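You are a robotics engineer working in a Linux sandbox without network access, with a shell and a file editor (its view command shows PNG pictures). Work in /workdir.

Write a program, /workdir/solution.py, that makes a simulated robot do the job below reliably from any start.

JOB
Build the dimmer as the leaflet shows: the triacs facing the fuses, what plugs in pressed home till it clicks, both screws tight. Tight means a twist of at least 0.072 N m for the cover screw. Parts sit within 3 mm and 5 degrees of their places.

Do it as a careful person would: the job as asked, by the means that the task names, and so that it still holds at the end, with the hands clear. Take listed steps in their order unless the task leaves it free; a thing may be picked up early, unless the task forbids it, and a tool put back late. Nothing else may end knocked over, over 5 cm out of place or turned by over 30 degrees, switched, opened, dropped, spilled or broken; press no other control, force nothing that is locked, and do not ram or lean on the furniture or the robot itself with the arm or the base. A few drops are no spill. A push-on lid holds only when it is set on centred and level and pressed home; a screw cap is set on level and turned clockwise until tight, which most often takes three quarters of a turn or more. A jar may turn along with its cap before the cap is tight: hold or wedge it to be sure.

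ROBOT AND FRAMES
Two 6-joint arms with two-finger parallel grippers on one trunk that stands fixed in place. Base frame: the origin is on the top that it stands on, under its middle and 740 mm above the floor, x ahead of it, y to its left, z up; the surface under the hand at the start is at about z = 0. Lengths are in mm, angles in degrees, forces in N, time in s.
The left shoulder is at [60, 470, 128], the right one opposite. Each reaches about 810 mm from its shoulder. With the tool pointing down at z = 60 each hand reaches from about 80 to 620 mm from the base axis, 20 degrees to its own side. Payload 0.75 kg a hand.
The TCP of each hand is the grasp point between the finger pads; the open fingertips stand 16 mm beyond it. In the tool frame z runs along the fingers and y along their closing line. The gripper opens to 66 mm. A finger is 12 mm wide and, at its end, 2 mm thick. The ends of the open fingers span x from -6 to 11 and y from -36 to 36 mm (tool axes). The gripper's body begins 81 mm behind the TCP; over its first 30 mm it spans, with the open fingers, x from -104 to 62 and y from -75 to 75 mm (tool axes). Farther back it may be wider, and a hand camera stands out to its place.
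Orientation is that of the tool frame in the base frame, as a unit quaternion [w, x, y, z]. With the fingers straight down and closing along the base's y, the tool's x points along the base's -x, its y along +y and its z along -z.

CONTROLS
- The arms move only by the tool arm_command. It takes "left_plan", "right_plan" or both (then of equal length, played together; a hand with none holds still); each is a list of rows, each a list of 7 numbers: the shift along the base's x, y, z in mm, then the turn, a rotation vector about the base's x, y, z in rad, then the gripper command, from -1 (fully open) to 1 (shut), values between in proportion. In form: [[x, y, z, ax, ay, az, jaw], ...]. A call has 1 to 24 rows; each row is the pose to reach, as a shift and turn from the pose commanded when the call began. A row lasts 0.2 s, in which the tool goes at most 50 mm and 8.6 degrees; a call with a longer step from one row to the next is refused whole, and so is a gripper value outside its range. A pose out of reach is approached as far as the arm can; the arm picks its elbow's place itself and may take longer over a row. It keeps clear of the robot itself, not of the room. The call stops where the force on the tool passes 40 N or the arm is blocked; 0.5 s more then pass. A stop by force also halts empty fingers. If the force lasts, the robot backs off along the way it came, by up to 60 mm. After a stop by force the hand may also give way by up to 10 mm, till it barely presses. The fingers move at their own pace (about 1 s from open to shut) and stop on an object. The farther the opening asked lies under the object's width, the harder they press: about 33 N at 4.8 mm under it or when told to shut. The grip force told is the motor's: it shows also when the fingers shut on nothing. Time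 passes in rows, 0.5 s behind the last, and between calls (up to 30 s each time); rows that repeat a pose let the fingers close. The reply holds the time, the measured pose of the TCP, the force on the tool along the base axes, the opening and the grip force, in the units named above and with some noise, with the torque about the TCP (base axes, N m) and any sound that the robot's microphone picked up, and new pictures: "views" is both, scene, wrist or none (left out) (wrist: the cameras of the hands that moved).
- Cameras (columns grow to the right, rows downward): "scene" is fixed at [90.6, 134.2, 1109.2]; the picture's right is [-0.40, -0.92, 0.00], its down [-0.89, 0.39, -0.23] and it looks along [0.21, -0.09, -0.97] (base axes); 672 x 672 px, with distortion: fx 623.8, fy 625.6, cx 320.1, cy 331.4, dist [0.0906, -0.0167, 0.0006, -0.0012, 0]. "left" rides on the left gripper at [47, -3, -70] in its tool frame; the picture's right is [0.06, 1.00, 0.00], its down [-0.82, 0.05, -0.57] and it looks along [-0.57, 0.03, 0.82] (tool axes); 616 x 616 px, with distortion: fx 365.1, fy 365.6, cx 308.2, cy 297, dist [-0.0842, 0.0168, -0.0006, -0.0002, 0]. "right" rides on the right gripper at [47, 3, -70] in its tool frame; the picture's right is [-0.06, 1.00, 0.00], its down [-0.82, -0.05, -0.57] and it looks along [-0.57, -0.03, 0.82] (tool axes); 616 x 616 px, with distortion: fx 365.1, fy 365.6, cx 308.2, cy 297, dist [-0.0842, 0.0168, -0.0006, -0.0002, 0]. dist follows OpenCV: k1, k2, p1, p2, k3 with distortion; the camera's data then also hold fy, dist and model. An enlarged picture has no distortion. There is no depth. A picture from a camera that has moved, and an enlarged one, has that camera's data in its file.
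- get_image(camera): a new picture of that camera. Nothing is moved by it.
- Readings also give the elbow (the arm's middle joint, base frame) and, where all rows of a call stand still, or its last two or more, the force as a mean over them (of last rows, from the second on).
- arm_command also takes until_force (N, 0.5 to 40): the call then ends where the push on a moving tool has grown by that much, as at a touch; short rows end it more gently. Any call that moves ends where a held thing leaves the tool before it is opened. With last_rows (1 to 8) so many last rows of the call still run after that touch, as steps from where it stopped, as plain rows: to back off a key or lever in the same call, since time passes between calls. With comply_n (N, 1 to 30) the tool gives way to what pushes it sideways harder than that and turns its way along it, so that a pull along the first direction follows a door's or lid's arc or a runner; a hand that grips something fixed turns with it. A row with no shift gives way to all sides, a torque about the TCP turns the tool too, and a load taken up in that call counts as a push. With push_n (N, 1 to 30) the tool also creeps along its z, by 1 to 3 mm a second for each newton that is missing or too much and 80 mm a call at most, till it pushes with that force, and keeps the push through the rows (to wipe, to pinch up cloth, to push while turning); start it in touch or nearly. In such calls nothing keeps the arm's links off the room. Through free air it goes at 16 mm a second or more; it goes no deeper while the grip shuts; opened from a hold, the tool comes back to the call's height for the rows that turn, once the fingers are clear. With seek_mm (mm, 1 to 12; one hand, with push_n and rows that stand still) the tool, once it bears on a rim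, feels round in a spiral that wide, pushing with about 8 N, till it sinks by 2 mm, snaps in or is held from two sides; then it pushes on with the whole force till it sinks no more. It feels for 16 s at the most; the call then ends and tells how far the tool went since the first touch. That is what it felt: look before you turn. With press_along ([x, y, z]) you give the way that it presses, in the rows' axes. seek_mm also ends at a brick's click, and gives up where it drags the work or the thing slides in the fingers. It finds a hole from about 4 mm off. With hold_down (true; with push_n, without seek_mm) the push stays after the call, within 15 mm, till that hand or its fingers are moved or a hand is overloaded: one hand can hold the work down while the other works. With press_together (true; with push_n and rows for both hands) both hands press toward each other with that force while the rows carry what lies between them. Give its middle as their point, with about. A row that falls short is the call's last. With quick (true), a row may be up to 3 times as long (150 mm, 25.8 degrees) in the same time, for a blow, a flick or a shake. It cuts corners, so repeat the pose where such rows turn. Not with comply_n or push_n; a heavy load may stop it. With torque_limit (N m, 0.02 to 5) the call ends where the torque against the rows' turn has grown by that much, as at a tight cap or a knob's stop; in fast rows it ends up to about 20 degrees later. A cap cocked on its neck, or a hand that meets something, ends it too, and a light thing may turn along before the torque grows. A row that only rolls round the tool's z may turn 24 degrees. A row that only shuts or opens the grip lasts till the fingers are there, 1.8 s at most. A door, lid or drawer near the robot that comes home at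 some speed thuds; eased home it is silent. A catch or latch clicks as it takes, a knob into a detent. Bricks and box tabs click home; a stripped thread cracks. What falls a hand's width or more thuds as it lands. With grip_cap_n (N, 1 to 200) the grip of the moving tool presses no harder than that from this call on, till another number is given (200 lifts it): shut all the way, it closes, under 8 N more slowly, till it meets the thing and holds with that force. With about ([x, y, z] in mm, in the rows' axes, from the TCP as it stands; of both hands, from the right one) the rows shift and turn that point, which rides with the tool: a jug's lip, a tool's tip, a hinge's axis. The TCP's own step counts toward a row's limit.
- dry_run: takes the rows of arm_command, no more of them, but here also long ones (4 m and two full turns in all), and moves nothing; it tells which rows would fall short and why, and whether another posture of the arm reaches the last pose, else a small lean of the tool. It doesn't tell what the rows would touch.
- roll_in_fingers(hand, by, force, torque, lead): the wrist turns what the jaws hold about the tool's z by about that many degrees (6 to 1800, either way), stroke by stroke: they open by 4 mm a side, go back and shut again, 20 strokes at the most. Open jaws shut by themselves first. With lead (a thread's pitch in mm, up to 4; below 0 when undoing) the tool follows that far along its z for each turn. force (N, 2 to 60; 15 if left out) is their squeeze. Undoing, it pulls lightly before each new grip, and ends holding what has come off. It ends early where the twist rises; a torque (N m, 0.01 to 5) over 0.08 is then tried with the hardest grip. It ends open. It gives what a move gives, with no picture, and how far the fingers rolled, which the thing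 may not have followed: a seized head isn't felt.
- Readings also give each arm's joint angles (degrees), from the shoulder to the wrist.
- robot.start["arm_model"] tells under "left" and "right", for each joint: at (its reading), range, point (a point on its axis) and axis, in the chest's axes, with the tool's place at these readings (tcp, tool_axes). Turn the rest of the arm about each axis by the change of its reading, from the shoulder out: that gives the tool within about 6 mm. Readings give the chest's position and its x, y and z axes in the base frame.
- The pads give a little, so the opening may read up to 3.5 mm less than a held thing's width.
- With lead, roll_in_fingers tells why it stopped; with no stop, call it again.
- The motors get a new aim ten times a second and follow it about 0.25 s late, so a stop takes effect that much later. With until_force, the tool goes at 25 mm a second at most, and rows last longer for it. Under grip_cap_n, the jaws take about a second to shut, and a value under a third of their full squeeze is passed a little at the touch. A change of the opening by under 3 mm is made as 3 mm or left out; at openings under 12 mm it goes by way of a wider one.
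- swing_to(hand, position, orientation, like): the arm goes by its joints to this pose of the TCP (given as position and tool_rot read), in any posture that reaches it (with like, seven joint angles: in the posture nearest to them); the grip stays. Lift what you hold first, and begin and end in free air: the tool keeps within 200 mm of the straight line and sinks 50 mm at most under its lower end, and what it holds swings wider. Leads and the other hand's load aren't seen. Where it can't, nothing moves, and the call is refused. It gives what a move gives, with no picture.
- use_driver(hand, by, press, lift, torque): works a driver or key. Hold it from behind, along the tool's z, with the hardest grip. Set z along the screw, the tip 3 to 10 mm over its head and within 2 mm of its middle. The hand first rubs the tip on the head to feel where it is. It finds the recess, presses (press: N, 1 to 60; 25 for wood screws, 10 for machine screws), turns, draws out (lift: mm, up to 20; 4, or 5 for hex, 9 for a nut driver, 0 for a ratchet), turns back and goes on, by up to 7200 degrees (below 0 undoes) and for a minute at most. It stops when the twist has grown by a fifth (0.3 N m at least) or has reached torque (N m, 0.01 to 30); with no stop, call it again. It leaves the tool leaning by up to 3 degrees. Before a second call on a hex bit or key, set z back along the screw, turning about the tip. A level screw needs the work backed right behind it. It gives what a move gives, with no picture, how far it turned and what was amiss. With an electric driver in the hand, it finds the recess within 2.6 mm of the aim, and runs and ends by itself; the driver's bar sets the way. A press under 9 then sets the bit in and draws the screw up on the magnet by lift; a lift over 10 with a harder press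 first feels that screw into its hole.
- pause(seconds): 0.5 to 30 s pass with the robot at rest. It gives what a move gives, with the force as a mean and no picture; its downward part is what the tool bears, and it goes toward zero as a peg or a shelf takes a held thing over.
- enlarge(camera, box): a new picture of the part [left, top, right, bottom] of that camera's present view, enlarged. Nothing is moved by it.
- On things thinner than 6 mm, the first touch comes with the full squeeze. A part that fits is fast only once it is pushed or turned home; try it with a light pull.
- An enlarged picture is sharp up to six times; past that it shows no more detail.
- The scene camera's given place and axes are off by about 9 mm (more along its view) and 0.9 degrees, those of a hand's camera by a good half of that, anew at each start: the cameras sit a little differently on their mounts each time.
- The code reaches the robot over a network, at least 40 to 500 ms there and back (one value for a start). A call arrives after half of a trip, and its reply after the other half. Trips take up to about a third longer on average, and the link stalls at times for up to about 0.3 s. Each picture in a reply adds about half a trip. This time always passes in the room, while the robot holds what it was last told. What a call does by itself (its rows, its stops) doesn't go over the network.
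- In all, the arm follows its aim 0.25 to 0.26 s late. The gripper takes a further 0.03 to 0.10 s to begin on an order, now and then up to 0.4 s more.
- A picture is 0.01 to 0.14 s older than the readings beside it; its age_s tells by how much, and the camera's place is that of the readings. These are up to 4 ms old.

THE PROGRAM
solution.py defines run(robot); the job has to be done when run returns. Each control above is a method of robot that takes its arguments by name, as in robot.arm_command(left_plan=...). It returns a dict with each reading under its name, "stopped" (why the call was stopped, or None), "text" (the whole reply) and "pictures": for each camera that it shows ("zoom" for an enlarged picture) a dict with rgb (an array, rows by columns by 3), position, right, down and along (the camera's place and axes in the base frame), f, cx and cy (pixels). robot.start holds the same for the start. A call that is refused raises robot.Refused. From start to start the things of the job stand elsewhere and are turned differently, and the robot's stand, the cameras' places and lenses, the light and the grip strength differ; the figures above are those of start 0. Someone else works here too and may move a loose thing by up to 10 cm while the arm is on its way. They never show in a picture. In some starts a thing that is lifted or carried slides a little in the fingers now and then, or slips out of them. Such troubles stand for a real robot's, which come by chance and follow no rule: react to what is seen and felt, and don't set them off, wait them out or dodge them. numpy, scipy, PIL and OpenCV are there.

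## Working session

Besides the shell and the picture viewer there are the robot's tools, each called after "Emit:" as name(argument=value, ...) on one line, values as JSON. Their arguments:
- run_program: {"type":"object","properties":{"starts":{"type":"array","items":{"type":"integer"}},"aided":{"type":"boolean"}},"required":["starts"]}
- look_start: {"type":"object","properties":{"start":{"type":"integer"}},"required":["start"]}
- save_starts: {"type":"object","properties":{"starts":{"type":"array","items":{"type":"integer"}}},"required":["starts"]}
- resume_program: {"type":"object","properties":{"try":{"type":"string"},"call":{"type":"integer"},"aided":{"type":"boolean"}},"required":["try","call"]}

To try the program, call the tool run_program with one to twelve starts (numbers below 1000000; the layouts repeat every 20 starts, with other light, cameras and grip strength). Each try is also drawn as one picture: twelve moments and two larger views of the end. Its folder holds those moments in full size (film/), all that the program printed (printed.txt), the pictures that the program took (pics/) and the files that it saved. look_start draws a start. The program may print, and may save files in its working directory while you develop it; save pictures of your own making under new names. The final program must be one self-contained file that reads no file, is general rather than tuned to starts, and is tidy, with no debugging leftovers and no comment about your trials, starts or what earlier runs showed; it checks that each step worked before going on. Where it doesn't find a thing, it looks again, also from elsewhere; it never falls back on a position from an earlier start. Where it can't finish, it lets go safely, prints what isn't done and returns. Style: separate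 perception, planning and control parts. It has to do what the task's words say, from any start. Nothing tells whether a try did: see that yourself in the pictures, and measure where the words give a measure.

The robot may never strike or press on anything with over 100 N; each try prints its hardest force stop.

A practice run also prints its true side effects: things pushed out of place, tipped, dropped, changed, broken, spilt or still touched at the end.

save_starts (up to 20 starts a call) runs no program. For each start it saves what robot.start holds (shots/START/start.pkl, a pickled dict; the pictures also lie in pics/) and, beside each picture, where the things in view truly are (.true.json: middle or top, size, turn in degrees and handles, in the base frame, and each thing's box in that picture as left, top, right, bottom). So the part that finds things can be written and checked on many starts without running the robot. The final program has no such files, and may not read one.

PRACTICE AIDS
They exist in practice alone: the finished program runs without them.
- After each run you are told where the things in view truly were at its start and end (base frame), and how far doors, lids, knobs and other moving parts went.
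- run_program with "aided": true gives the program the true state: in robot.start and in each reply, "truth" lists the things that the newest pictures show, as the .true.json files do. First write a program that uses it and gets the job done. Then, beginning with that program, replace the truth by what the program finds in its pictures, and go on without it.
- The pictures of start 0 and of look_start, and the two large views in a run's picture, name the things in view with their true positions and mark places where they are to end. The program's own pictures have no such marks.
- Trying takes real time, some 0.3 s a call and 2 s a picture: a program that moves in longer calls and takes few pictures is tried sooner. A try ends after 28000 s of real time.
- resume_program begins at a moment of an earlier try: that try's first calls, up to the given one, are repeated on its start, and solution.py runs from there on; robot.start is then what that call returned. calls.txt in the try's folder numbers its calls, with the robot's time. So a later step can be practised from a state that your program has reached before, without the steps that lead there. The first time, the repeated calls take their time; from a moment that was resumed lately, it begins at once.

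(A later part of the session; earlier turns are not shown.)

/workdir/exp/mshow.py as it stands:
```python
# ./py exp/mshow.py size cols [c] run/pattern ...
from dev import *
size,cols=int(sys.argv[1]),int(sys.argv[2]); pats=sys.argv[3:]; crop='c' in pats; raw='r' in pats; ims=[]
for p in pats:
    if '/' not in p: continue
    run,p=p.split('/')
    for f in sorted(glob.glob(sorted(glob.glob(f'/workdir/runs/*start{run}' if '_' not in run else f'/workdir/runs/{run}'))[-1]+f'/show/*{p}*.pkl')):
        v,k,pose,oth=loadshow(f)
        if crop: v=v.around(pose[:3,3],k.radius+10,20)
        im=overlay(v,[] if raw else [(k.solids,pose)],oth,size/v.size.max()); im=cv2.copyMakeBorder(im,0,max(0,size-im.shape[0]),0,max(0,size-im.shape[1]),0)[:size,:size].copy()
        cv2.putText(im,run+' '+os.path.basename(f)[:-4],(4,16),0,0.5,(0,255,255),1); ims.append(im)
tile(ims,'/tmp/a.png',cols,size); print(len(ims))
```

```bash
cd /workdir; cat src/l_skills.py src/k_looking.py
```

```text
# ======================================================================================
# Control, part 3: picking up, setting down and fitting
# ======================================================================================

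NEARBY = spread((6, 6, 0.8), (0.3, 0.3, 10))
NUDGES = ((0, 0, 0), (1.1, 0, 0), (-1.1, 0, 0), (0, 1.1, 0), (0, -1.1, 0), (2.2, 0, 0), (-2.2, 0, 0))


class Handler(Lookout):
    """The single steps of the work; each checks its result and raises Trouble if it went wrong."""

    dragged = False

    def hover(self, arm, pose):
        """Brings the tool to rest at a pose in free air, from above."""
        arm.approach(pose, via=self.way(arm, arm.solve(moved(pose, 7 * UP)))[:-1])

    def measure(self, view, thing):
        """Renews the pose of a resting thing from a close view, and gives it as this view has it."""
        others = self.world.scene(view, thing)
        fit = track_either(view, thing.kind, thing.pose, others, 10.0, 6.0, NEARBY)
        if fit.quality < 0.6 and thing.kind is not SCREW:
            wider = track_either(view, thing.kind, thing.pose, others, 22.0, 16.0, NEARBY)
            fit = wider if wider.quality > fit.quality + 0.08 else fit
        least = 0.25 if thing.kind is SCREW else 0.38 if thing.kind in (FUSE, TRIAC, DRIVER) else 0.48
        covered = coverage(balanced(view), thing.kind, fit.pose, others)
        P('  measure', thing.kind.name, round(fit.quality, 2), fit.count, round(covered, 2), tw(fit.pose @ inverse(thing.pose))[3:], fit.pose[:3, 3] - thing.pose[:3, 3]) #dev
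        SHOW('measure', view, thing.kind, fit.pose, others) #dev
        if fit.quality < least or fit.quality + covered < 0.9:
            self.world.doubt(thing)
            raise Trouble(f"the {thing.kind.name} is not where it was")
        thing.pose = levelled(fit.pose, thing.pose)
        return fit.pose

    def tell_twins(self, arm, view, thing):
        """Settles by a close look which way round a thing lies."""
        close = arm.look_closely(view, thing.pose[:3, 3], thing.kind.radius + 4)
        scores, fits = rate_twins(close, thing.kind, thing.pose, self.world.scene(close, thing))
        P('  twins', scores) #dev
        SHOW('twins', close, thing.kind, fits[scores.argmax()].pose, []) #dev
        thing.settled = np.ptp(np.sort(scores)[-2:]) > 15
        thing.pose = thing.pose @ thing.kind.twins[scores.argmax()]

    def measure_load(self, arm, view):
        """Renews the pose of the held thing in the hand."""
        thing = arm.load
        if thing.kind is SCREW:
            view = arm.look_closely(view, thing.pose[:3, 3], 14)
        others, basis = self.world.scene(view, thing), arm.pose @ shift(*PINCH)
        fit = track_held(view, thing.kind, thing.pose, others, basis)
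        P('  held', thing.kind.name, round(fit.quality, 2), fit.count, tw(inverse(basis) @ fit.pose @ inverse(thing.pose) @ basis), arm.opening) #dev
        SHOW('held', view, thing.kind, fit.pose, others) #dev
        if (arm.opening < 1 or fit.quality < (0.22 if thing.kind in (DRIVER, CHOKE, TRIAC) else 0.35)
                or angle_between(fit.pose[:3, 2], thing.pose[:3, 2]) > (6 if thing.kind in LARGE else 18)):
            raise Trouble(f"the {thing.kind.name} is not in the hand as it should be")
        thing.pose = fit.pose

    def measure_carrier(self, view, carrier, reaches=(4, 20)):
        """Renews the pose of the dimmer by one of its large parts, and gives that as this view has it."""
        others = self.world.scene(view, carrier)
        for reach in reaches:
            fit = track(view, carrier.kind, carrier.pose, others, reach, reach / 3, spread((3, 3, 1), (0.4, 0.4, 2)))
            P('  carrier', carrier.kind.name, round(fit.quality, 2), fit.count, tw(inverse(carrier.pose) @ fit.pose)) #dev
            SHOW('carrier', view, carrier.kind, fit.pose, others) #dev
            if fit.quality > 0.45:
                carrier.root.pose = levelled(fit.pose, carrier.pose) @ inverse(carrier.pose) @ carrier.root.pose
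                return fit.pose
        raise Trouble(f"the {carrier.kind.name} is not where it was")

    def take(self, thing, move):
        """Grips a thing as planned, unless a close look shows that the plan has to be made anew."""
        arm, planned, tool = move.arm, thing.pose, thing.pose @ inverse(move.hold)
        depth = apply(planned, thing.kind.pinch)[2] + thing.kind.span(move.hold) / 2 - apply(tool, TIP_CORNERS)[:, 2].min()
        arm.set_opening(min(move.opening, arm.wanted_opening))
        self.hover(arm, moved(tool, (depth + 18) * UP))
        arm.set_opening(move.opening)
        view = arm.look()
        if thing.kind is SCREW:
            view = arm.look_closely(view, planned[:3, 3], 26)
        self.world.tried.append(tool)
        seen = self.measure(view, thing)
        if not thing.settled:
            self.tell_twins(arm, view, thing)
        if any(np.greater(gap(thing.pose, planned), (5, 20))):
            self.world.tried.pop()
            return False
        tool = moved(thing.pose, 0.6 * (seen - thing.pose)[:3, 3]) @ inverse(move.hold)
        arm.approach(moved(tool, (depth + 3) * UP), 1.1)
        arm.glide(tool, 4.0)
        P('  at grasp', tw(inverse(tool) @ arm.pose), arm.force) #dev
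        arm.grip(0.0)
        P('  gripped', arm.opening, thing.kind.span(move.hold), arm.reply[arm.side + '_grasp_force']) #dev
        if not (arm.opening > 2 if move.rough else -3.6 < arm.opening - thing.kind.span(move.hold) < 2.0):
            raise Trouble(f"the fingers missed the {thing.kind.name}")
        arm.load, arm.taken = thing, (tool, thing.pose)
        thing.pose = tool @ move.hold
        thing.ride(arm)
        thing.local = moved(thing.local, (0, -apply(thing.local, thing.kind.pinch)[1], 0))
        return True

    def release(self, arm, carrier, pose, height=28):
        """Lets go of the load, which is then taken to lie at a pose on a carrier (None: the table)."""
        arm.grip(arm.opening + 11)
        arm.load.carrier, arm.load.local, arm.load = carrier, pose, None
        arm.rise(height)

    def lower(self, arm, tool, start, proud):
        """Lowers the tool in stages from a height over a pose; says whether it got there."""
        for height in np.r_[np.arange(start - 5.0, 3.0, -8.0), -0.8]:
            arm.glide(moved(tool, height * UP), 2.0)
            P('  lowered', round(height, 1), arm.pose[:3, 3] - tool[:3, 3], arm.force) #dev
            if arm.pose[2, 3] - tool[2, 3] > (height + 3.3 if height > 0 else proud):
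                return False
        return True

    def set_down(self, move):
        """Puts the load on the table; if it seems to have slid down in the fingers, goes on until it touches."""
        arm, thing = move.arm, move.arm.load
        tool = planned = move.target @ inverse(thing.local)
        self.hover(arm, moved(planned, 14 * UP))
        if not move.rough:
            self.measure_load(arm, arm.look())
            tool = move.target @ inverse(thing.local)
        arm.approach(moved(tool, 4 * UP), 1.6)
        if not self.lower(arm, tool, 4, 4):
            raise Trouble(f"something is in the way of the {thing.kind.name}")
        for depth in np.arange(2.0, tool[2, 3] - planned[2, 3] + 1.0, 2.0):
            if not self.lower(arm, moved(tool, -depth * UP), 0, 0.6):
                break
        self.release(arm, None, move.target)
        thing.come_loose()

    def put_back(self, arm):
        """Lays the load down where it came from, feeling for the ground in case it has slid in the fingers."""
        tool, pose = arm.taken
        self.hover(arm, moved(tool, 22 * UP))
        self.lower(arm, tool, 20, 0)
        self.release(arm, None, pose)

    def let_go(self, arm):
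        """The last resort: lowers a load where it is until it bears on something, and opens."""
        if arm.load is not None:
            height = apply(arm.load.pose, arm.load.kind.corners)[:, 2].min()
            self.lower(arm, moved(arm.pose, -height * UP), height, 0)
            self.release(arm, None, arm.load.pose)

    def drag(self, holder, rider, move):
        """Draws the fuse holder along the table."""
        if self.take(holder, move):
            arm, way = move.arm, (move.target - holder.pose)[:3, 3] * (1, 1, 0)
            self.dragged = True
            arm.glide(moved(arm.taken[0], way + 0.8 * UP), 3.0)
            rider.pose = moved(rider.pose, way)
            self.release(arm, None, moved(arm.taken[1], way))

    def press_home(self, arm, forces):
        """Presses harder and harder until something snaps in; says whether it did."""
        stuck = arm.pose
        for force in forces:
            if not arm.heard_click():
                arm.press(stuck, force)
                P('  pressed', force, arm.pose[:3, 3] - stuck[:3, 3], arm.force) #dev
        arm.press(arm.pose, 0)
        return arm.heard_click()

    def push_home(self, arm, thing):
        """Presses on a thing's top with the shut fingertips until it snaps in."""
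        tool = Planner(self.world, (arm,), thing).poke()
        arm.set_opening(0.0)
        self.hover(arm, moved(tool, 12 * UP))
        arm.approach(moved(tool, 6 * UP), 1.0)
        self.lower(arm, moved(tool, -1.5 * UP), 11, 0)
        self.press_home(arm, (16, 24, 30, 36))
        arm.set_opening(40.0)
        arm.rise(28)
        if not arm.heard_click():
            raise Trouble(f"the {thing.kind.name} does not click")

    def insert(self, move, seat, carrier):
        """Puts the load into its seat, trying a little aside where it catches on the rim, and presses it home."""
        arm, thing = move.arm, move.arm.load
        place = min((seat.pose @ alike for alike in thing.kind.symmetries),
                    key=lambda place: gap(carrier.pose @ place, move.target)[1])
        seen, tool = move.target @ inverse(place), move.target @ inverse(thing.local)
        if thing.kind is COVER:
            self.hover(arm, moved(tool, 76 * UP))
            self.measure_load(arm, arm.look())
            tool = move.target @ inverse(thing.local)
            arm.approach(moved(tool, 72 * UP), 1.5)
            if not self.lower(arm, moved(tool, (seat.entry + 7) * UP), 40, 3):
                raise Trouble("the cover is caught on something")
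        else:
            self.hover(arm, moved(tool, (seat.entry + 8) * UP))
        for nudge in NUDGES:
            view = arm.look()
            self.measure_load(arm, view)
            if thing.kind not in LARGE:
                seen = self.measure_carrier(view, carrier)
            tool = seen @ moved(place, nudge) @ inverse(thing.local)
            arm.approach(moved(tool, (seat.entry + 2.5) * UP), 0.65)
            arm.heard = ""
            down = self.lower(arm, tool, seat.entry, seat.proud)
            guided = arm.pose[2, 3] - tool[2, 3] < seat.entry - 0.6
            if self.press_home(arm, seat.forces if guided else ()) or down:
                break
            arm.rise(max(tool[2, 3] + seat.entry + 8 - arm.pose[2, 3], 8))
        else:
            raise Trouble(f"the {thing.kind.name} does not go in")
        self.release(arm, carrier, place)
        try:
            if not seat.clicks:
                self.check_seated(arm, thing)
            elif not arm.heard_click():
                self.push_home(arm, thing)
        except Trouble:
            thing.come_loose()
            raise

    def check_seated(self, arm, thing):
        """Looks whether a thing that was just let go sits as it should."""
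        large = thing.kind in LARGE
        for look in (arm.look, lambda: self.look_at(arm, thing.pose[:3, 3], 260 if large else 170)):
            view = look()
            expected = thing.pose if large else self.measure_carrier(view, thing.carrier) @ thing.local
            if thing.kind is SCREW:
                view = arm.look_closely(view, expected[:3, 3], 14)
            pose = seated(view, thing.kind, expected, self.world.scene(view, thing))
            if pose is not None:
                thing.pose = levelled(pose, thing.pose) if large else thing.pose
                return
        raise Trouble(f"the {thing.kind.name} does not sit right")

# ======================================================================================
# Control, part 2: looking about
# ======================================================================================

ROUGHLY = spread(15, 4)


class Lookout:
    """Moves the hand cameras about to calibrate the arms and to keep the world up to date."""

    def __init__(self, robot):
        self.robot, self.world = robot, World()
        self.left, self.right = Arm(robot, "left"), Arm(robot, "right")
        self.left.partner, self.right.partner = self.right, self.left

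    def way(self, arm, joints):
        """Waypoints that take the hand, with whatever it holds, to some joint angles."""
        probe = Probe(max(arm.opening, arm.wanted_opening), arm.load)
        return route(arm, Terrain(self.world, arm, arm.load), probe, arm.aimed, joints)

    def park(self, arm):
        if np.abs(arm.aimed - PARKED).max() > 6:
            arm.travel(self.way(arm, PARKED))

    def look_from(self, arm, joints):
        arm.travel(self.way(arm, joints))
        if arm.load is None:
            arm.set_opening(WIDEST)
        return arm.look()

    def look_at(self, arm, point, distance, sight=-UP):
        """A view of a point, from as near a line of sight as is handy."""
        options = viewpoints(arm, Terrain(self.world, arm, arm.load), point, distance)
        if not options:
            raise Trouble("no place to look from")
        return self.look_from(arm, min(options, key=lambda option: angle_between(option[1], sight)
                                       + 0.12 * np.abs(option[0] - arm.aimed).max())[0])

    def find_base(self):
        """Finds the base roughly, by the scene camera; if need be with the left arm swung out of its way."""
        self.right.travel([PARKED])
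        best = (0.0, None)
        for swing in (10, 80, -35):
            if best[0] < 0.72:
                self.left.travel([PARKED + (swing, 0, 0, 0, 0, 0)])
                view = balanced(View(self.robot.get_image(camera="scene")["pictures"]["scene"]))
                best = max([best, *detect([(view, [])], BASE)], key=lambda pair: pair[0])
        if best[0] < 0.5:
            raise Trouble("the base is not to be seen")
        return Thing(BASE, best[1])

    def calibrate(self, arm, thing, count):
        """Looks at a thing in postures as unlike as can be, to learn where the arm truly is."""
        calibration, used = arm.calibration, []
        terrain, options = Terrain(self.world, arm), []
        for distance in (255, 320, 380):
            if len(options) < 30:
                options += [(joints, angle_between(sight, -UP)) for joints, sight
                            in viewpoints(arm, terrain, thing.pose[:3, 3], distance) if sight[2] < -0.62]
        for _ in range(2 * count):
            if len(calibration.sightings) >= count or len(used) >= len(options):
                break
            used.append(max(options, key=lambda option: min((norm((option[0] - other) * (1, 1, 1, 1, 1, 0.45))
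                                                             for other in used), default=0.0) - 0.6 * option[1])[0])
            view = self.look_from(arm, used[-1])
            if calibration.fingers is None and calibration.see_fingers(view, arm.pose, arm.opening):
                view.pose = arm.camera
            others, first = self.world.scene(view, thing), not calibration.sightings
            fit = (track_either if first else track)(view, thing.kind, thing.pose, others, 64 if first else 16, 8, ROUGHLY, 16 if first else 4)
            for reach in (6, 4):
                fit = fit_edges(view, thing.kind.solids, fit.pose, ROUGHLY, others, reach)
            if fit.quality > 0.45 and calibration.fingers is not None:
                calibration.see(arm.joints - arm.offsets, view, thing, fit)
        if len(calibration.sightings) < 3:
            raise Trouble(f"the {arm.side} arm can't make out the {thing.kind.name}")

    def views_of(self, places):
        """Balanced views of places on the table, as far as the left hand can get them."""
        views = []
        for x, y in places:
            with contextlib.suppress(Trouble):
                views.append(balanced(self.look_at(self.left, np.array([x, y, 0.0]), 280)))
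        return views

    def sweep(self, offset=0.0):
        """Views that cover the work area."""
        columns = np.array([170.0, 330.0, 490.0]) - offset / 2
        return self.views_of((x, y) for row, y in enumerate(np.arange(480 - offset, -200, -190))
                             for x in columns[::(-1) ** row])

    def search(self, kind, near):
        """The loose things of a kind; if none is known, looks for one near a place, round it, and all over."""
        ring = [near[:2] + 90 * rot_z(angle)[:2, 0] for angle in (45, 135, 225, 315)]
        for look in (lambda: self.views_of([near[:2]]), lambda: self.views_of(ring), self.sweep, lambda: self.sweep(95)):
            if not self.world.loose(kind):
                self.world.take_stock(look())
        if not self.world.loose(kind):
            self.world.mirages.clear()
            raise Trouble(f"the {kind.name} is not to be found")
        return self.world.loose(kind)
```

```bash
cd /workdir; for s in 124 134 142; do echo "== $s"; ./lg 054_start$s | grep -n -m1 "STEP 14"; ./lg 054_start$s | awk '/STEP 13/{f=1} f' | head -60; done
```

```text
== 124
251:[505|1190] STEP 14 fit the screw
[477|1135] STEP 13 fit the cover
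[477|1135] MOVE left cover [520.41 472.9 0.] cost 8 lean 0 0 True
[480|1142] carrier base 0.87 223 [0. -0.42 -0.08 -0.05 -0.01 0.17]
[482|1147] measure cover 0.97 870 0.92 [-0.06 0.11 0.06] [-0.44 1.11 1.23]
[484|1152] at grasp [-0.37 -0.22 -0.41 -0.14 -0.25 -0.15] [0.5 -0.3 2.2]
[485|1153] gripped 13.5 12 33.2
[489|1161] held cover 0.92 826 [-0.08 0.12 -0.77 0.06 0.18 -0.11] 13.5
[491|1166] lowered 35.0 [-0.37 0.78 34.39] [-0.4 0.1 0.]
[492|1168] lowered 27.0 [0.58 0.5 26.99] [-0.6 0.2 0.4]
[493|1170] lowered 19.0 [-0.49 1.11 19.29] [-0.4 -1.2 0.9]
[494|1171] lowered 11.0 [-0.34 1.24 11.17] [0.4 -0.2 0.7]
[495|1173] lowered -0.8 [0.03 1.27 0.06] [0.8 -0.6 0.8]
[496|1174] held cover 0.93 836 [-0.06 0. -0.02 -0.04 -0.06 -0.06] 13.5
[499|1181] lowered 14.0 [-0.14 0.57 13.8] [0.6 -0.5 -0.1]
[500|1183] lowered 6.0 [0.1 0.31 6.47] [-0.4 -0.2 0.5]
[501|1184] lowered -0.8 [-0.33 0.74 -0.11] [0.8 -1.3 2.7]
[505|1190] seated 0.97 [-0.49 0.58 -0.1] 0.3
[505|1190] CHECKPOINT 505
[505|1190] STEP 14 fit the screw
[505|1190] MOVE left screw [341.62 55.73 4.54] cost 3 lean 0 0 [200. 60. 4.54]
[508|1197] measure screw 0.54 66 0.66 [0. 0. -3.59] [0.19 -0.68 -0.36]
[510|1202] at grasp [-0.74 0.56 0.1 0.08 0.1 -0.04] [-0.1 -0.4 2.8]
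[511|1203] gripped 7.8 9 33.1
[516|1214] held screw 0.82 98 [-0.35 0.17 0.08 -0.04 0.07 0.19] 7.8
[518|1219] lowered -0.8 [-0.55 -0.12 -0.77] [-0.2 -0.1 3.9]
[520|1222] MOVE left screw [200. 60. 4.54] cost 15 lean 45 33 True
[523|1228] measure screw 0.4 60 0.63 [0. -0. -2.28] [-1.76 -1.29 0.27]
[525|1232] at grasp [-0.48 -0.62 0.86 -0.05 0.15 0.07] [0.7 0.7 2.9]
[526|1234] gripped 7.8 9 32.8
[531|1246] held screw 0.63 100 [0.74 0.07 0.11 -0.26 0.23 0.17] 7.8
[531|1246] carrier cover 0.97 875 [-0.36 0.03 0.39 -0.12 0.1 0.1]
[535|1256] lowered -0.8 [0.14 -0.14 7.23] [-2.1 -1.9 17.4]
[539|1260] held screw 0.63 100 [-0.16 0.31 0.08 -0.19 0.53 0.12] 7.8
[539|1260] carrier cover 0.96 860 [0.09 -0.05 0.32 -0.04 0.07 -0.05]
[541|1265] lowered -0.8 [0.11 -0.61 3.84] [0.8 -4.1 15.]
[542|1267] pressed 8 [-0.03 -0.25 -0.14] [0.28 -2.29 13.7]
[543|1269] pressed 12 [-0.23 -0.25 -0.24] [-1.06 -1.6 16.3]
[547|1273] held screw 0.73 111 [-0.08 -0.23 0.08 -0.49 1.05 0.31] 7.8
[547|1273] carrier cover 0.95 858 [0.36 0.21 0.26 -0.01 0.07 -0.05]
[552|1286] lowered -0.8 [1.03 -0.18 6.76] [-0.8 -2.2 17.9]
[556|1290] held screw 0.65 100 [-0.43 0.16 0.06 -0.56 0.55 0.37] 7.8
[556|1290] carrier cover 0.96 849 [-0.15 -0.17 0.32 0.01 0.04 -0.04]
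[560|1300] lowered -0.8 [-0.36 -2.59 5.7] [-2.6 -2. 15.4]
[564|1305] held screw 0.44 68 [-1.26 -0.18 -0.2 -0.37 -0.66 0.29] 7.8
[564|1305] carrier cover 0.95 859 [-0.05 0.34 0.5 -0. 0.11 0.05]
[566|1310] lowered -0.8 [0.49 -1.18 5.8] [-2. -1. 13.7]
[570|1314] held screw 0.43 68 [-0.33 -0.05 -0.09 -0.27 -0.58 0.21] 7.8
[570|1314] carrier cover 0.94 848 [-0.01 -0.32 0.28 0.01 0.06 -0.05]
[573|1322] lowered -0.8 [-0.23 -2.02 3.89] [-0.7 -3.1 9.5]
[574|1323] pressed 8 [-0.01 -0.49 -0.9] [1.4 -2.89 8.82]
[575|1325] pressed 12 [-0.41 -0.59 -1.8] [1.85 -2.96 10.33]
[579|1330] held screw 0.36 55 [-0.19 -0.23 -0.03 -0.07 -0.45 0.07] 7.8
[579|1330] carrier cover 0.84 693 [0.16 0.08 0.4 0.04 0.14 -0.02]
[584|1342] lowered -0.8 [-0.14 0.38 2.25] [0.9 -2. 10.]
[585|1344] pressed 8 [-0.01 -0.08 -0.11] [-0.46 -0.1 11.19]
[586|1346] pressed 12 [-0.01 0.03 -0.11] [0.86 -2.11 15.8]
[590|1352] carrier cover 0.92 733 [-0.39 0.15 0.23 -0.1 0.17 0.14]
[591|1352] seated 0.19 [-2.19 -0.07 0.12] 0.3
[593|1357] carrier cover 0.96 692 [0.46 0.2 0.39 -0.03 0.02 -0.11]
[594|1357] seated 0.31 [0.87 0.84 -0.22] 0.1
== 134
239:[500|1323] STEP 14 fit the screw
[465|1236] STEP 13 fit the cover
[465|1236] MOVE left cover [451.12 522.5 -0.02] cost 8 lean 0 0 True
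[468|1244] carrier base 0.78 169 [0.07 0.37 -0.05 0.04 -0.04 0.26]
[471|1253] measure cover 0.91 799 0.97 [-0.45 0.07 0.26] [-0.54 -0.05 -1.22]
[476|1267] at grasp [0.58 -0.65 1.38 0.21 -0.14 -0.09] [-1.4 -0.5 1.5]
[477|1269] gripped 13.5 12 33.0
[481|1281] held cover 0.88 793 [0.73 0.1 0.51 -0.01 -0.77 -0.22] 13.5
[484|1290] lowered 35.0 [-0.12 0.83 34.8] [-1.2 0.1 1.5]
[485|1292] lowered 27.0 [0.3 1.1 27.3] [-0.5 -0.3 1.2]
[486|1293] lowered 19.0 [0.31 1.35 18.79] [-0.6 0.7 1.8]
[487|1295] lowered 11.0 [0.59 2.41 11.26] [0. 0. 1.]
[488|1298] lowered -0.8 [0.84 2.13 -1.18] [-0.7 -0.1 1.]
[489|1299] held cover 0.89 797 [-0.01 0. 0.02 0.01 -0.02 -0.04] 13.5
[494|1312] lowered 14.0 [0.19 0.27 13.39] [0.4 -0.2 0.8]
[495|1314] lowered 6.0 [-0.21 0.91 5.78] [0.5 -0.2 0.5]
[496|1316] lowered -0.8 [-0.46 0.12 0.1] [-1.7 0.1 2.1]
[500|1323] seated 0.91 [-0.42 0.49 -0.15] 0.4
[500|1323] CHECKPOINT 500
[500|1323] STEP 14 fit the screw
[500|1323] MOVE left screw [490.85 96.6 4.54] cost 17 lean 10 10 [200. 80. 4.54]
[503|1330] measure screw 0.39 61 0.72 [-0.02 0. -0.26] [-0.28 -2.27 0.01]
[505|1336] at grasp [-0.5 -0.46 -0.68 -0.1 -0.4 -0.02] [-0.7 0.8 1.4]
[506|1337] gripped 7.8 9 32.9
[511|1347] held screw 0.77 109 [-0.59 -0.07 0.04 -0.01 -1.45 -0.57] 7.8
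[514|1355] lowered -0.8 [-0.63 1.03 -0.55] [-1. 1. 2.7]
[516|1359] MOVE left screw [200. 80. 4.54] cost 17 lean 35 43 True
[520|1370] measure screw 0.28 41 0.67 [-0. 0. -3.83] [0.75 1.47 -0.05]
[523|1378] at grasp [1.36 -0.14 -0.74 -0.13 -0.29 0.09] [0.1 -0.5 2.8]
[524|1380] gripped 7.8 9 33.0
[529|1392] held screw 0.74 113 [0.94 -0.33 0. 0.33 -0.16 -0.3] 7.8
[529|1392] carrier cover 0.86 405 [-0.86 0.65 0.25 0.12 -0.07 0.13]
[532|1400] lowered -0.8 [2.28 -2.41 5.93] [-2.2 0.8 13.1]
[536|1406] held screw 0.67 102 [0.05 -0.04 0.09 0.25 0.18 -0.23] 7.8
[536|1406] carrier cover 0.88 520 [0.12 0.02 -0.08 0.12 -0.09 -0.11]
[538|1412] lowered -0.8 [0.06 -0.03 0.54] [-4.4 1.9 8.5]
[539|1414] pressed 8 [0.25 -0.23 -0.15] [-0.08 0.26 10.27]
[540|1416] pressed 12 [0.15 -0.24 -0.14] [-0.02 -0.93 13.73]
[544|1423] carrier cover 0.97 719 [0.56 -0.69 -0.09 0.12 -0.1 0.23]
[545|1423] seated 0.3 [0.99 -0.82 -0.28] 1.2
[547|1430] carrier cover 0.99 889 [0.44 -0.12 -0. -0.05 -0.05 -0.15]
[548|1430] seated 0.32 [0.75 -1.2 -0.04] 0.2
[548|1430] TROUBLE 14 fit the screw the screw does not sit right
[555|1442] carrier cover 0.95 854 [-0.15 0.23 0.12 -0.15 0.09 -0.02]
[555|1442] MOVE left screw [374.04 302.21 66.] cost 0 lean 0 0 True
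[558|1449] measure screw 0.28 54 0.74 [0. 0. 0.] [-0.51 3.66 -0.08]
[560|1455] at grasp [1.06 0.1 0.85 0.29 0.12 0.11] [0. -0.2 2.8]
[561|1456] gripped 7.7 9 33.4
[565|1463] held screw 0.26 49 [-1.39 -0.08 -0.15 0.15 0.34 -0.] 7.7
[565|1463] TROUBLE 14 fit the screw the screw is not in the hand as it should be
[569|1473] lowered 15.0 [0.35 0.68 16.38] [0.1 -0.8 2.3]
[570|1474] lowered 7.0 [-0.48 0.93 7.56] [-0.1 -0.4 2.5]
[571|1476] lowered -0.8 [-0.13 1.48 -0.48] [0.1 0.5 1.7]
[577|1488] carrier cover 0.95 851 [0.02 -0.11 -0.19 -0.15 0.1 -0.01]
[577|1488] MOVE left screw [373.53 305.86 66.] cost 0 lean 0 0 True
[580|1496] measure screw 0.37 69 0.48 [0. 0.01 0.] [-2.19 -0.1 -0.13]
[580|1496] TROUBLE 14 fit the screw the screw is not where it was
[587|1510] carrier cover 0.95 853 [-0.2 0.16 0.1 -0.11 0.1 0.01]
[587|1510] MOVE left screw [430.96 373.68 4.54] cost 1 lean 0 0 [440. 400. 4.54]
[592|1528] measure screw 0.44 71 0.66 [-0.01 -0.01 -0.02] [0.24 -1.89 -0.]
[595|1537] at grasp [-0.12 -0.06 -0.35 0.09 0.19 0.12] [1.3 0. 2.5]
== 142
287:[590|1564] STEP 14 fit the screw
[538|1440] STEP 13 fit the cover
[538|1440] MOVE left cover [489.71 406.61 -0.01] cost 8 lean 0 0 True
[541|1448] carrier base 0.84 183 [0.47 -0.19 -0.03 0.04 -0.14 0.03]
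[543|1453] measure cover 0.88 704 0.96 [-0.09 0.06 -0.04] [-0.46 0.92 -1.22]
[545|1458] at grasp [-0.74 -0.01 0.11 -0.18 -0.13 0.07] [1.5 -0.5 3.6]
[546|1460] gripped 13.5 12 30.0
[549|1468] held cover 0.13 118 [-1.18 0.13 0.86 -0.99 -1.48 -1.37] 14.6
[549|1468] TROUBLE 13 fit the cover the cover is not in the hand as it should be
[553|1480] lowered 15.0 [-1.3 -0.85 13.48] [1.2 0.1 4.3]
[554|1481] lowered 7.0 [-1.13 -0.64 4.93] [0.8 1.3 4.2]
[555|1483] lowered -0.8 [-0.77 -0.83 -1.47] [1.4 0.4 11.]
[561|1495] carrier board 0.69 622 [0.03 -1.54 0.59 -0.03 -0.2 0.33]
[561|1495] MOVE left cover [489.25 407.53 -0.01] cost 8 lean 0 0 True
[564|1504] carrier base 0.71 136 [0.1 1.76 -0.41 0.04 0.07 -0.42]
[566|1510] measure cover 0.92 832 0.98 [-0.27 0.29 0.03] [-0.12 -0.09 -0.9]
[568|1515] at grasp [0.53 -0.16 0.41 0.04 0.07 0.35] [0.7 -0.4 3.5]
[569|1516] gripped 13.5 12 29.9
[572|1525] held cover 0.88 793 [0.71 -0.22 0.49 0.29 -0.32 0.03] 13.5
[576|1536] lowered 35.0 [-0.96 0.84 35.91] [-0.8 -0.3 0.4]
[577|1538] lowered 27.0 [-0.13 0.02 28.01] [0.5 -1.8 2.]
[578|1540] lowered 19.0 [-0.4 0.3 20.02] [-0.9 0.6 1.1]
[579|1542] lowered 11.0 [0.01 0.07 12.91] [1. -0.7 0.4]
[580|1544] lowered -0.8 [-0.91 0.8 0.13] [0. -1.2 1.6]
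[581|1545] held cover 0.88 796 [0.06 -0. 0.04 0.04 0. 0.04] 13.5
[584|1553] lowered 14.0 [1.68 0.57 14.1] [1.4 -0.7 0.8]
[585|1555] lowered 6.0 [0.86 0.98 6.36] [0.6 -0.6 1.3]
[586|1557] lowered -0.8 [-0.04 0.75 0.71] [0.5 -1.2 1.2]
[590|1564] seated 0.92 [-0.58 0.36 -0.18] 0.2
[590|1564] CHECKPOINT 590
[590|1564] STEP 14 fit the screw
[590|1564] MOVE left screw [304.01 -6.45 4.54] cost 3 lean 0 0 [180. 60. 4.54]
[593|1571] measure screw 0.55 73 0.67 [0.01 0. 1.06] [0.19 -0.25 -0.46]
[596|1579] at grasp [0.46 1.59 -0.15 -0.02 0.33 0.15] [0.1 -1.5 3.6]
[597|1581] gripped 7.8 9 29.9
[601|1588] held screw 0.87 103 [1.08 -0.47 0.11 0.08 0.06 -0.36] 7.8
[603|1593] lowered -0.8 [1. 0.56 -0.1] [0. -1.1 4.8]
[605|1597] MOVE left screw [180. 60. 4.54] cost 15 lean 45 33 True
[608|1603] measure screw 0.43 65 0.59 [0.02 -0.01 -2.58] [-0.49 -0.66 0.07]
[611|1611] at grasp [0.43 -0.18 0.61 0.17 -0.15 0.1] [0. -1.6 2.7]
[612|1613] gripped 7.8 9 29.7
[617|1623] held screw 0.69 109 [0.74 -0.48 0.05 0.79 -0.21 -0.52] 7.8
[617|1623] carrier cover 0.88 488 [-0.69 0.24 0.54 -0.08 0. 0.12]
[621|1635] lowered -0.8 [1.77 -1.74 7.25] [-0.5 0.8 14.2]
[625|1640] held screw 0.54 84 [-0.53 0.03 -0.1 0.47 0.4 -0.3] 7.8
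[625|1640] carrier cover 0.84 486 [0.85 -0.25 0.85 -0.22 -0.3 -0.16]
[629|1652] lowered -0.8 [1.56 -4.58 6.2] [-0.4 -1.7 12.]
[633|1657] held screw 0.37 58 [-1.34 0.41 -0.12 0.21 0.32 -0.13] 7.8
[633|1657] carrier cover 0.85 483 [-0.03 0.54 0.69 -0.19 -0.26 -0.15]
[637|1668] lowered -0.8 [0.69 -3.38 4.05] [0.9 -2.2 8.3]
[638|1670] pressed 8 [-0.06 -0.59 -1.66] [0.16 -1.06 7.73]
[639|1672] pressed 12 [-0.17 -0.39 -1.85] [3.2 -2.14 11.3]
[643|1678] held screw 0.44 71 [0.07 0.04 0.04 -0.28 0.2 0.19] 7.8
[643|1678] carrier cover 0.85 469 [-0.75 0.26 0.71 -0.11 -0.03 0.21]
[646|1686] lowered -0.8 [0.55 -0.06 1.72] [0.8 0.5 7.1]
[647|1688] pressed 8 [0.37 -0.29 -0.19] [1.72 -1.33 9.55]
[648|1690] pressed 12 [0.37 -0.21 -0.29] [-0.91 0.28 14.08]
[652|1698] carrier cover 0.93 657 [0.8 -0.69 0.68 -0.19 -0.26 0.01]
[653|1698] seated 0.4 [2.26 -0.7 -0.31] 0.9
[655|1704] carrier cover 0.98 805 [0.04 -0.49 -0.34 -0.15 0.02 0.1]
[656|1704] seated 0.37 [0.74 -0.77 0.04] 0.2
```

```bash
cd /workdir; grep -n "def seated" -A32 src/f_finding.py; grep -n "def track_held" -A22 src/f_finding.py; grep -n -i "screw" src/c_models.py; ./py exp/mshow.py 400 3 c 124/0591*seated 124/0594*seated 134/0545*seated 134/0548*seated 142/0653*seated 142/0656*seated
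```

```text
150:def seated(view, kind, expected, others):
151-    """The pose of a thing if a close view shows it to sit where it is expected, else None."""
152-    fit = track(view, kind, expected, others, 1.6, 0.0, spread((2, 2, 1), 2))
153-    P('  seated', round(fit.quality, 2), fit.pose[:3, 3] - expected[:3, 3], round(angle_between(fit.pose[:3, 2], expected[:3, 2]), 1)) #dev
154-    SHOW('seated', view, kind, fit.pose, others) #dev
155-    level = angle_between(fit.pose[:3, 2], expected[:3, 2]) < (2 if kind in LARGE else 6)
156-    return fit.pose if fit.quality > 0.4 and gap(fit.pose, expected)[0] < 3.5 and level else None
157-
158-
159-def recognise(view, kind, rest, key_point, spot, others):
160-    """The likeliest pose of a thing that lies in a given way with its key colour at a spot, and its score."""
161-    step = max(1.5, kind.radius / 16)
162-    view = view.around(spot, 2 * kind.radius, 3.0 / step)
163-    upright = abs(rest[2, 2]) > 0.9
164-    period = 360 // kind.turns if upright and kind.turns else 1 if upright else 180 if kind.flips else 360
165-    rated = []
166-    for yaw in range(0, period, 30):
167-        poses = [moved(pose, (spot - apply(pose, key_point)) * (1, 1, 0))
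168-                 for pose in swung([rest], (yaw - 10, yaw, yaw + 10))]
169-        trials = [trial for pose in poses for trial in slides(pose, np.eye(3), 3 * step, step)]
170-        pose, score = search_edges(view, kind.solids, poses[1], trials, 2.2, others)
171-        rated.append((score * coverage(view, kind, pose, others), pose))
172-    best = (0.0, rest)
173-    for score, pose in sorted(rated, key=lambda pair: -pair[0])[:3]:
174-        if score > 0.1:
175-            fit = track_either(view, kind, pose, others, 2 * step)
176-            best = max(best, (math.sqrt(fit.quality) * coverage(view, kind, fit.pose, others), fit.pose),
177-                       key=lambda pair: pair[0])
178-    return best
179-
180-
181-def creases(view, kind, pose, others):
182-    """The length (mm) of the edges within a thing's outline that a close view shows, less that of those it lacks."""
121:def track_held(view, kind, guess, others, basis):
122-    """Measures a thing between the fingers, whose pads lie at a basis; it takes clear signs to believe that it slid."""
123-    view = view.around(guess[:3, 3], kind.radius + 12)
124-
125-    def refit(slips, width, sigma, reach):
126-        pose, _ = search_edges(view, kind.solids, guess, [basis @ slip @ inverse(basis) @ guess for slip in slips], width, others)
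127-        return fit_edges(view, kind.solids, pose, sigma, others, reach, basis)
128-
129-    firm = spread((0.6, 0.3, 0.6), (1.0, 1.5, 1.0))
130-    if kind is SCREW:
131-        best = refit([shift(x / 4, y / 4) for x, y in itertools.product(range(-12, 13), range(-2, 3))], 1.5, firm, 3)
132-    else:
133-        best = fit_edges(view, kind.solids, guess, firm, others, 6, basis)
134-        for step in (1.0, 3.0) if best.quality < 0.7 else ():
135-            slips = [shift(x, 0, z) @ rot_y(angle * min(3.0, 60 / kind.radius))
136-                     for x, z, angle in itertools.product(np.arange(-4, 5) * step, repeat=3)]
137-            fit = refit(slips, max(1.5, 0.7 * step * view.scale(guess[:3, 3])), spread((1.5, 0.4, 1.5), (1.5, 5, 1.5)), 4 + 2 * step)
138-            if fit.quality > best.quality + 0.14 and fit.count > best.count:
139-                best = fit
140-    if kind is DRIVER:
141-        rocking = itertools.product(np.arange(-6, 6.1, 0.3), repeat=2)
142-        trials = [best.pose @ turned(np.eye(4), rot_y(a) @ rot_x(b), 88 * UP) for a, b in rocking]
143-        pose, _ = search_edges(view, kind.solids, best.pose, trials, 1.5, others)
106:    screws = [rod(2.3, 10.4, 10.7, STEEL, x, solid=False, shiny=True) for x in (-9, 0, 9)]
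107:    return [plug(30, 14, 21, GREEN), *windows, *screws]
119:def screw_shape():
139:BLOCK = Kind("screw block", block_shape(), [(CARD, (0, 0, 9), 48)], turns=2)
156:SCREW = Kind("screw", screw_shape(), [(STEEL, (0, 0, -2), 9.5), (DULL_STEEL, (0, 0, -2), 9.5)],
160:DRIVER = Kind("screwdriver", driver_shape(), [(RUBBER, (0, 0, 56), 44)], [(0.997, 0, 0.076)], 0,
165:SCREW_TOP = np.array([0.0, 0.0, 4.0])
196:        self.forces = (12, 20, 26) if clicks else (8, 12) if kind is SCREW else ()
211:            *(Seat(SCREW, COVER, shift(s * 80, 0, COVER_HEIGHT + 6), 6, 46) for s in SIDES),
6
```

View /tmp/a.png

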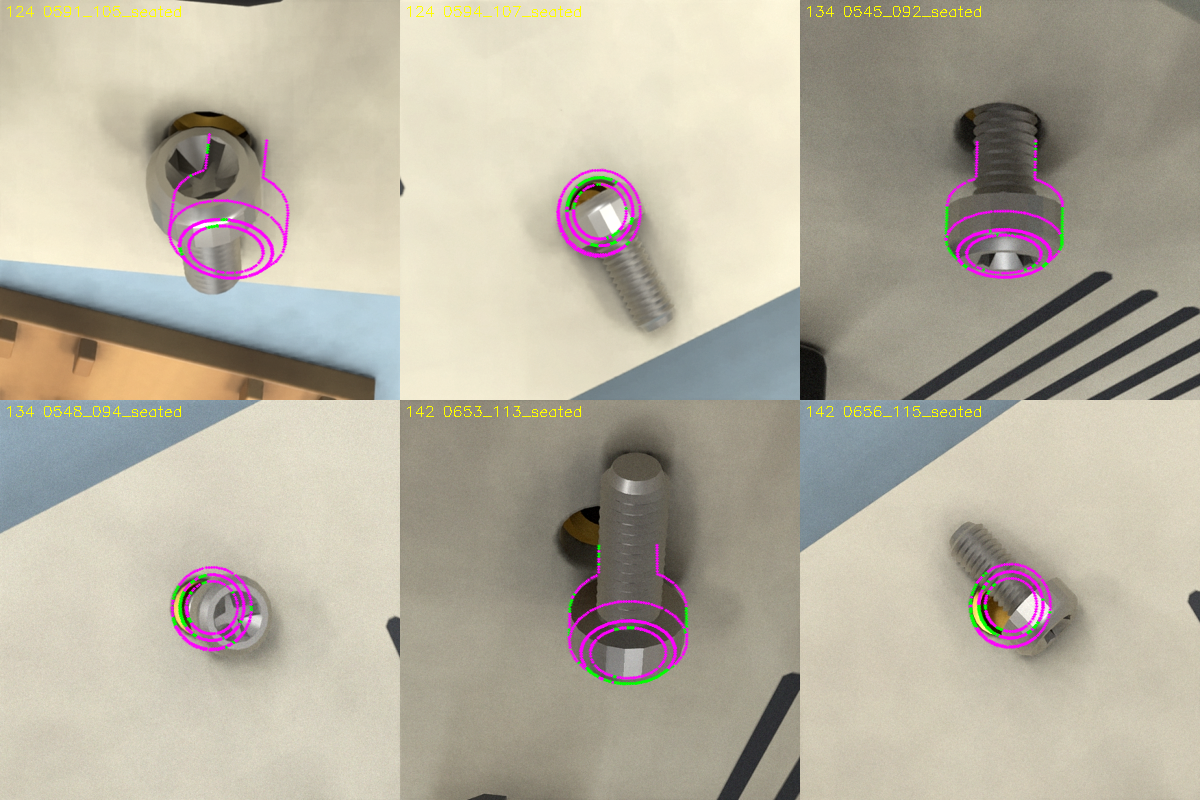

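```bash
cd /workdir; cat src/j_arm.py; sed -n 186,214p src/c_models.py
```

```text
# ======================================================================================
# Control, part 1: one arm with its gripper and hand camera
# ======================================================================================

FRICTION = np.array([0.2, 0.72, 0.42, 0.3, 0.2, 0.25])
STIFFNESS = np.array([75.0, 300.0, 300.0, 95.0, 125.0, 40.0])


class Arm:
    """Works in true joint angles and poses: the readings, corrected by the calibration.

    FRICTION (degrees) is how far each joint trails its command, STIFFNESS (N m per rad) how it yields to load.
    `command` is the pose last sent to the robot; it lies ahead of the joint angles aimed at by `lead`.
    """

    def __init__(self, robot, side):
        self.robot, self.side = robot, side
        self.jaw, self.heard, self.partner = -1.0, "", None
        self.load, self.taken = None, None
        self.bias, self.lead = np.zeros(3), np.zeros(6)
        self.note(robot.start)
        self.command = turned(self.read, aligning(self.read[:3, 2], -UP), self.read[:3, 3])
        self.calibration = Calibration(side, inverse(self.read) @ View(robot.start["pictures"][side]).pose)

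    @property
    def offsets(self):
        return self.calibration.offsets

    def fixtures(self):
        """The parts of the robot that this arm must keep off: the camera's post, both feet and the other arm, parked."""
        solids = [rod(26, 0, 1000, BLACK), rod(POST_FOOT, 0, 26, BLACK)]
        for x, y, _ in SHOULDERS.values():
            solids += [rod(ARM_FOOT, 0, 80, BLACK, x, y), rod(62, 0, 200, BLACK, x, y)]
        other = [SHOULDERS[self.partner.side], forward(self.partner.side, PARKED)[:3, 3]]
        return solids + [Solid(np.vstack([rod(110, 0, 1000, BLACK, x, y).points for x, y, _ in other]))]

    def reach(self, pose):
        """Joint angles for a pose of the tool, or None if they aren't well within the arm's range."""
        joints = backward(self.side, pose)
        return joints if joints is not None and allowed(joints - self.offsets) else None

    def clear_of_post(self, joints):
        """Whether the forearm keeps off the scene camera's post."""
        _, elbow, wrist, _ = links(self.side, joints)
        return np.linalg.norm(np.linspace(elbow[:2, 3], wrist[:2, 3], 12), axis=1).min() > 75

    def far_from_body(self, joints, probe):
        """Whether the hand, going by the readings as the robot does, keeps well off the post and the arm's own foot."""
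        points = apply(forward(self.side, joints - self.offsets), probe.points)
        from_shoulder = np.linalg.norm((points - SHOULDERS[self.side])[:, :2], axis=1)
        return (np.linalg.norm(points[:, :2], axis=1).min() > 60
                and (from_shoulder > np.where(points[:, 2] < 80, 120, 80)).all())

    def rehearse(self, joints):
        """Asks the robot whether it would come down onto some joint angles."""
        pose = forward(self.side, joints)
        lead_in = np.linspace(self.aimed, self.solve(moved(pose, 40 * UP)), 12)
        rows = [*lead_in, self.run_up(moved(pose, 8 * UP)), joints + FRICTION, joints - FRICTION]
        short = re.search(r"row ([\d, ]+)", self.send(self.robot.dry_run, rows)["text"])
        return not short or max(map(int, re.findall(r"\d+", short[1]))) <= len(lead_in)

    def note(self, reply):
        w, x, y, z = reply[self.side + "_tool_rot"]
        self.read = frame(Rotation.from_quat([x, y, z, w]).as_matrix(), reply[self.side + "_position"] + self.bias)
        self.opening, self.reply = reply[self.side + "_opening"], reply
        self.force = np.array(reply.get(self.side + "_mean force", reply[self.side + "_wrist_force"]))
        self.heard += reply["text"]

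    def heard_click(self):
        """Whether something has snapped in, and not popped out again."""
        return max(self.heard.rfind("snap"), self.heard.rfind("click")) > self.heard.rfind("pop")

    @property
    def joints(self):
        return backward(self.side, self.read) + self.offsets

    @property
    def pose(self):
        return forward(self.side, self.joints)

    @property
    def camera(self):
        return self.calibration.camera(self.joints - self.offsets)

    def command_for(self, joints):
        return forward(self.side, joints - self.offsets + self.lead)

    def send(self, call, rows, **options):
        """Gives joint angles to a call of the robot, as rows relative to the present command."""
        plan = [np.r_[(pose - self.command)[:3, 3], to_twist(pose @ inverse(self.command))[3:], self.jaw].tolist()
                for pose in map(self.command_for, rows)]
        try:
            return call(**{self.side + "_plan": plan}, **options)
        except self.robot.Refused as refusal:
            raise Trouble(f"a move was refused: {refusal}") from refusal

    def play(self, rows, **options):
        """Runs through joint angles, one set a row."""
        for part in np.array_split(np.array(rows), math.ceil(len(rows) / 20)):
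            self.note(self.send(self.robot.arm_command, part, **options))
            self.command = self.command_for(part[-1])
            if self.reply["stopped"] or "out of reach" in self.reply["text"] or gap(self.command, self.read)[0] > 45:
                self.command, self.lead = self.read, np.zeros(6)
                raise Trouble(self.reply["stopped"] or "the arm fell short")

    @property
    def aimed(self):
        return backward(self.side, self.command) + self.offsets - self.lead

    def paced(self, waypoints, speed=1.0):
        """Rows along straight legs in joint space, each eased in and out."""
        rows = []
        for a, b in zip(waypoints, waypoints[1:]):
            poses = [forward(self.side, a + (b - a) * share) for share in np.linspace(0, 1, 9)]
            steps = np.array([gap(p, q) for p, q in zip(poses, poses[1:])]) / (42.0, 7.6)
            length = max(8 * steps.max(), np.abs(b - a).max() / 10.0) / speed
            if length > 0.02:
                pace = np.ones(math.ceil(length + 1))
                pace[[0, -1]] = 0.5
                rows += [a + (b - a) * share for share in np.cumsum(pace) / pace.sum()]
        return rows

    def travel(self, waypoints, speed=1.0):
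        rows = self.paced([self.aimed, *waypoints], speed)
        if rows:
            self.play(rows)

    def solve(self, pose):
        joints = backward(self.side, pose)
        if joints is None:
            raise Trouble("out of reach")
        return joints

    def sinking(self, pose):
        """The way each joint turns as the tool goes down through a pose."""
        return np.clip((self.solve(moved(pose, -UP)) - self.solve(pose)) / 0.004, -1.0, 1.0)

    def run_up(self, pose):
        """Joint angles a little over a pose, from which every joint has a good way to turn as the tool comes down."""
        return self.solve(moved(pose, 7 * UP)) - 2.6 * FRICTION * np.sign(self.sinking(pose) + 0.5)

    def approach(self, pose, tolerance=None, via=(), point=(0, 0, 0)):
        """Comes down slowly onto a pose, with the slack of every joint taken up on the same side.

        So approached, the arm trails its command by a repeatable amount, which each pass takes into the lead.
        """
        start, goal = self.run_up(pose), self.solve(pose)
        ramp = [start + (goal - start) * share for share in (0.0, 0.2, 0.42, 0.62, 0.8, 0.92, 0.98, 1.0)]
        for gain in (1.0,) if tolerance is None else (0.6, 0.5, 0.4, 0.3):
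            self.play(self.paced([self.aimed, *via, start]) + ramp)
            miss = apply(self.pose, point) - apply(pose, point)
            self.lead, via = self.lead + (gain if norm(miss) < 2.0 else 1.0) * (goal - self.joints), ()
            P('    app', miss, self.joints - goal, self.lead) #dev
            if tolerance is None or norm(miss * (1, 1, 0.4)) < tolerance:
                break

    def glide(self, pose, step=3.0):
        """Goes straight to a pose at a given number of mm a row."""
        start = forward(self.side, self.aimed)
        distance, angle = gap(start, pose)
        count = math.ceil(max(distance / step, angle / 4.0)) + 1
        shares = np.minimum(np.arange(1, count + 1) / (count - 0.6), 1.0)
        self.play([self.solve(blend(start, pose, share)) for share in shares])

    def rise(self, height):
        """Goes straight up after coming down, the slack of the joints taken up first."""
        pose = forward(self.side, self.aimed)
        slack = -1.6 * FRICTION * self.sinking(pose)
        heights = [h for h in (0, 1, 3, 7, 13, 21, 31, 43, 57, 72, 88) if h < height] + [height] * 2
        rows = [backward(self.side, moved(pose, h * UP)) for h in heights]
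        self.play([joints + slack for joints in rows if joints is not None])

    def press(self, pose, force):
        """Leans on whatever holds the tool at a pose, straight down with a force in N."""
        joints = self.solve(pose)
        lever = jacobian(self.side, joints)[2] * math.degrees(1e-3)
        start, goal = self.aimed, joints - np.degrees(force * lever / STIFFNESS)
        self.play([start + (goal - start) * share for share in (0.25, 0.5, 0.75, 1.0, 1.0, 1.0)])

    def roll(self, degrees, axis, step=22.0):
        """Turns the tool about the z axis of a pose that is given in its own frame."""
        start, count = forward(self.side, self.aimed) @ axis, math.ceil(abs(degrees) / step)
        self.play([self.solve(start @ rot_z(degrees * k / count) @ inverse(axis)) for k in range(1, count + 1)])

    def twist(self, degrees, axis, torque):
        """Rolls in small steps until something holds against a torque in N m; says whether it did."""
        felt = 0.0
        while degrees > 0 and felt < torque:
            step = 8.0 if felt < torque / 3 else 3.0
            self.roll(step, axis, 4.0)
            degrees, felt = degrees - step, self.reply[self.side + "_moment"][2]
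            P('    twist', degrees, felt, self.force, apply(self.pose, axis[:3, 3])) #dev
        return felt >= torque

    def unwind(self, axis):
        """Rolls back until nothing holds against the roll any more."""
        for _ in range(8):
            if self.reply[self.side + "_moment"][2] > 0.02:
                self.roll(-2.5, axis)
                P('    unwind', self.reply[self.side + "_moment"][2]) #dev

    def set_opening(self, opening):
        """Chooses the opening that the fingers take during the next move."""
        self.jaw = float(np.clip(1 - 2 * opening / WIDEST, -1.0, 1.0))

    @property
    def wanted_opening(self):
        return (1 - self.jaw) * WIDEST / 2

    def grip(self, opening):
        self.set_opening(opening)
        self.play([self.aimed] * 2)

    def view(self, picture):
        view = View(picture)
        self.read = view.pose @ inverse(self.calibration.told)
        view.pose, view.fingers = self.camera, [(finger_shape(self.opening), self.pose)]
        return view

    def look(self):
        """A picture at rest; it also tells how the readings differ from the place that is stated for the camera."""
        self.play([self.aimed], views="wrist")
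        read, view = self.read, self.view(self.reply["pictures"][self.side])
        self.bias = self.bias + self.read[:3, 3] - read[:3, 3]
        return view

    def look_closely(self, view, point, radius):
        """An enlarged picture of the surroundings of a point, which must show in the present view."""
        half = float(np.clip(radius * view.scale(point), view.size[0] / 12, view.size[0] / 2 - 1))
        x, y = map(float, np.clip(view.project(point), half, view.size - half))
        reply = self.robot.enlarge(camera=self.side, box=[x - half, y - half, x + half, y + half])
        return self.view(reply["pictures"]["zoom"])


class Seat:
    """Where a kind of thing belongs on its carrier.

    entry: how far above that it first meets its guides; proud: how far above it a thing within its guides may stop;
    steepest: how far the hand may lean to fit it; clicks: whether it has to be pressed home.
    """

    def __init__(self, kind, carrier, pose, entry, steepest, clicks=False, proud=2.7):
        self.kind, self.carrier, self.pose = kind, carrier, pose
        self.entry, self.steepest, self.clicks, self.proud = entry, steepest, clicks, proud
        self.forces = (12, 20, 26) if clicks else (8, 12) if kind is SCREW else ()
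        self.thing = None


def leaflet():
    """The seats in the leaflet's order."""
    top = BOARD_THICKNESS
    return [Seat(BOARD, BASE, shift(z=BOARD_BOTTOM), 43, 36),
            *(Seat(FUSE, BOARD, shift(s * 47, -22, top + 9) @ rot_y(90), 7, 24, True, 1.0) for s in SIDES),
            *(Seat(CHOKE, BOARD, shift(s * 47, 12, top + 6.5), 16, 31) for s in SIDES),
            *(Seat(CAPACITOR, BOARD, shift(0, y, top + 10), 4, 16, True) for y in (-28, -50)),
            Seat(RELAY, BOARD, shift(0, 46, top + 14), 5, 16, True),
            *(Seat(TRIAC, BOARD, shift(s * 47, 46, top + 17), 5.3, 16, True) for s in SIDES),
            *(Seat(TERMINAL, BASE, shift(s * 47, -86.9, PLATE_TOP + 10.5), 6, 16, True) for s in SIDES),
            Seat(COVER, BASE, shift(z=PLATE_TOP), 19, 21),
            *(Seat(SCREW, COVER, shift(s * 80, 0, COVER_HEIGHT + 6), 6, 46) for s in SIDES),
            *(Seat(KNOB, COVER, shift(s * 47, -50, COVER_HEIGHT + 12), 12, 16, True) for s in SIDES)]
```

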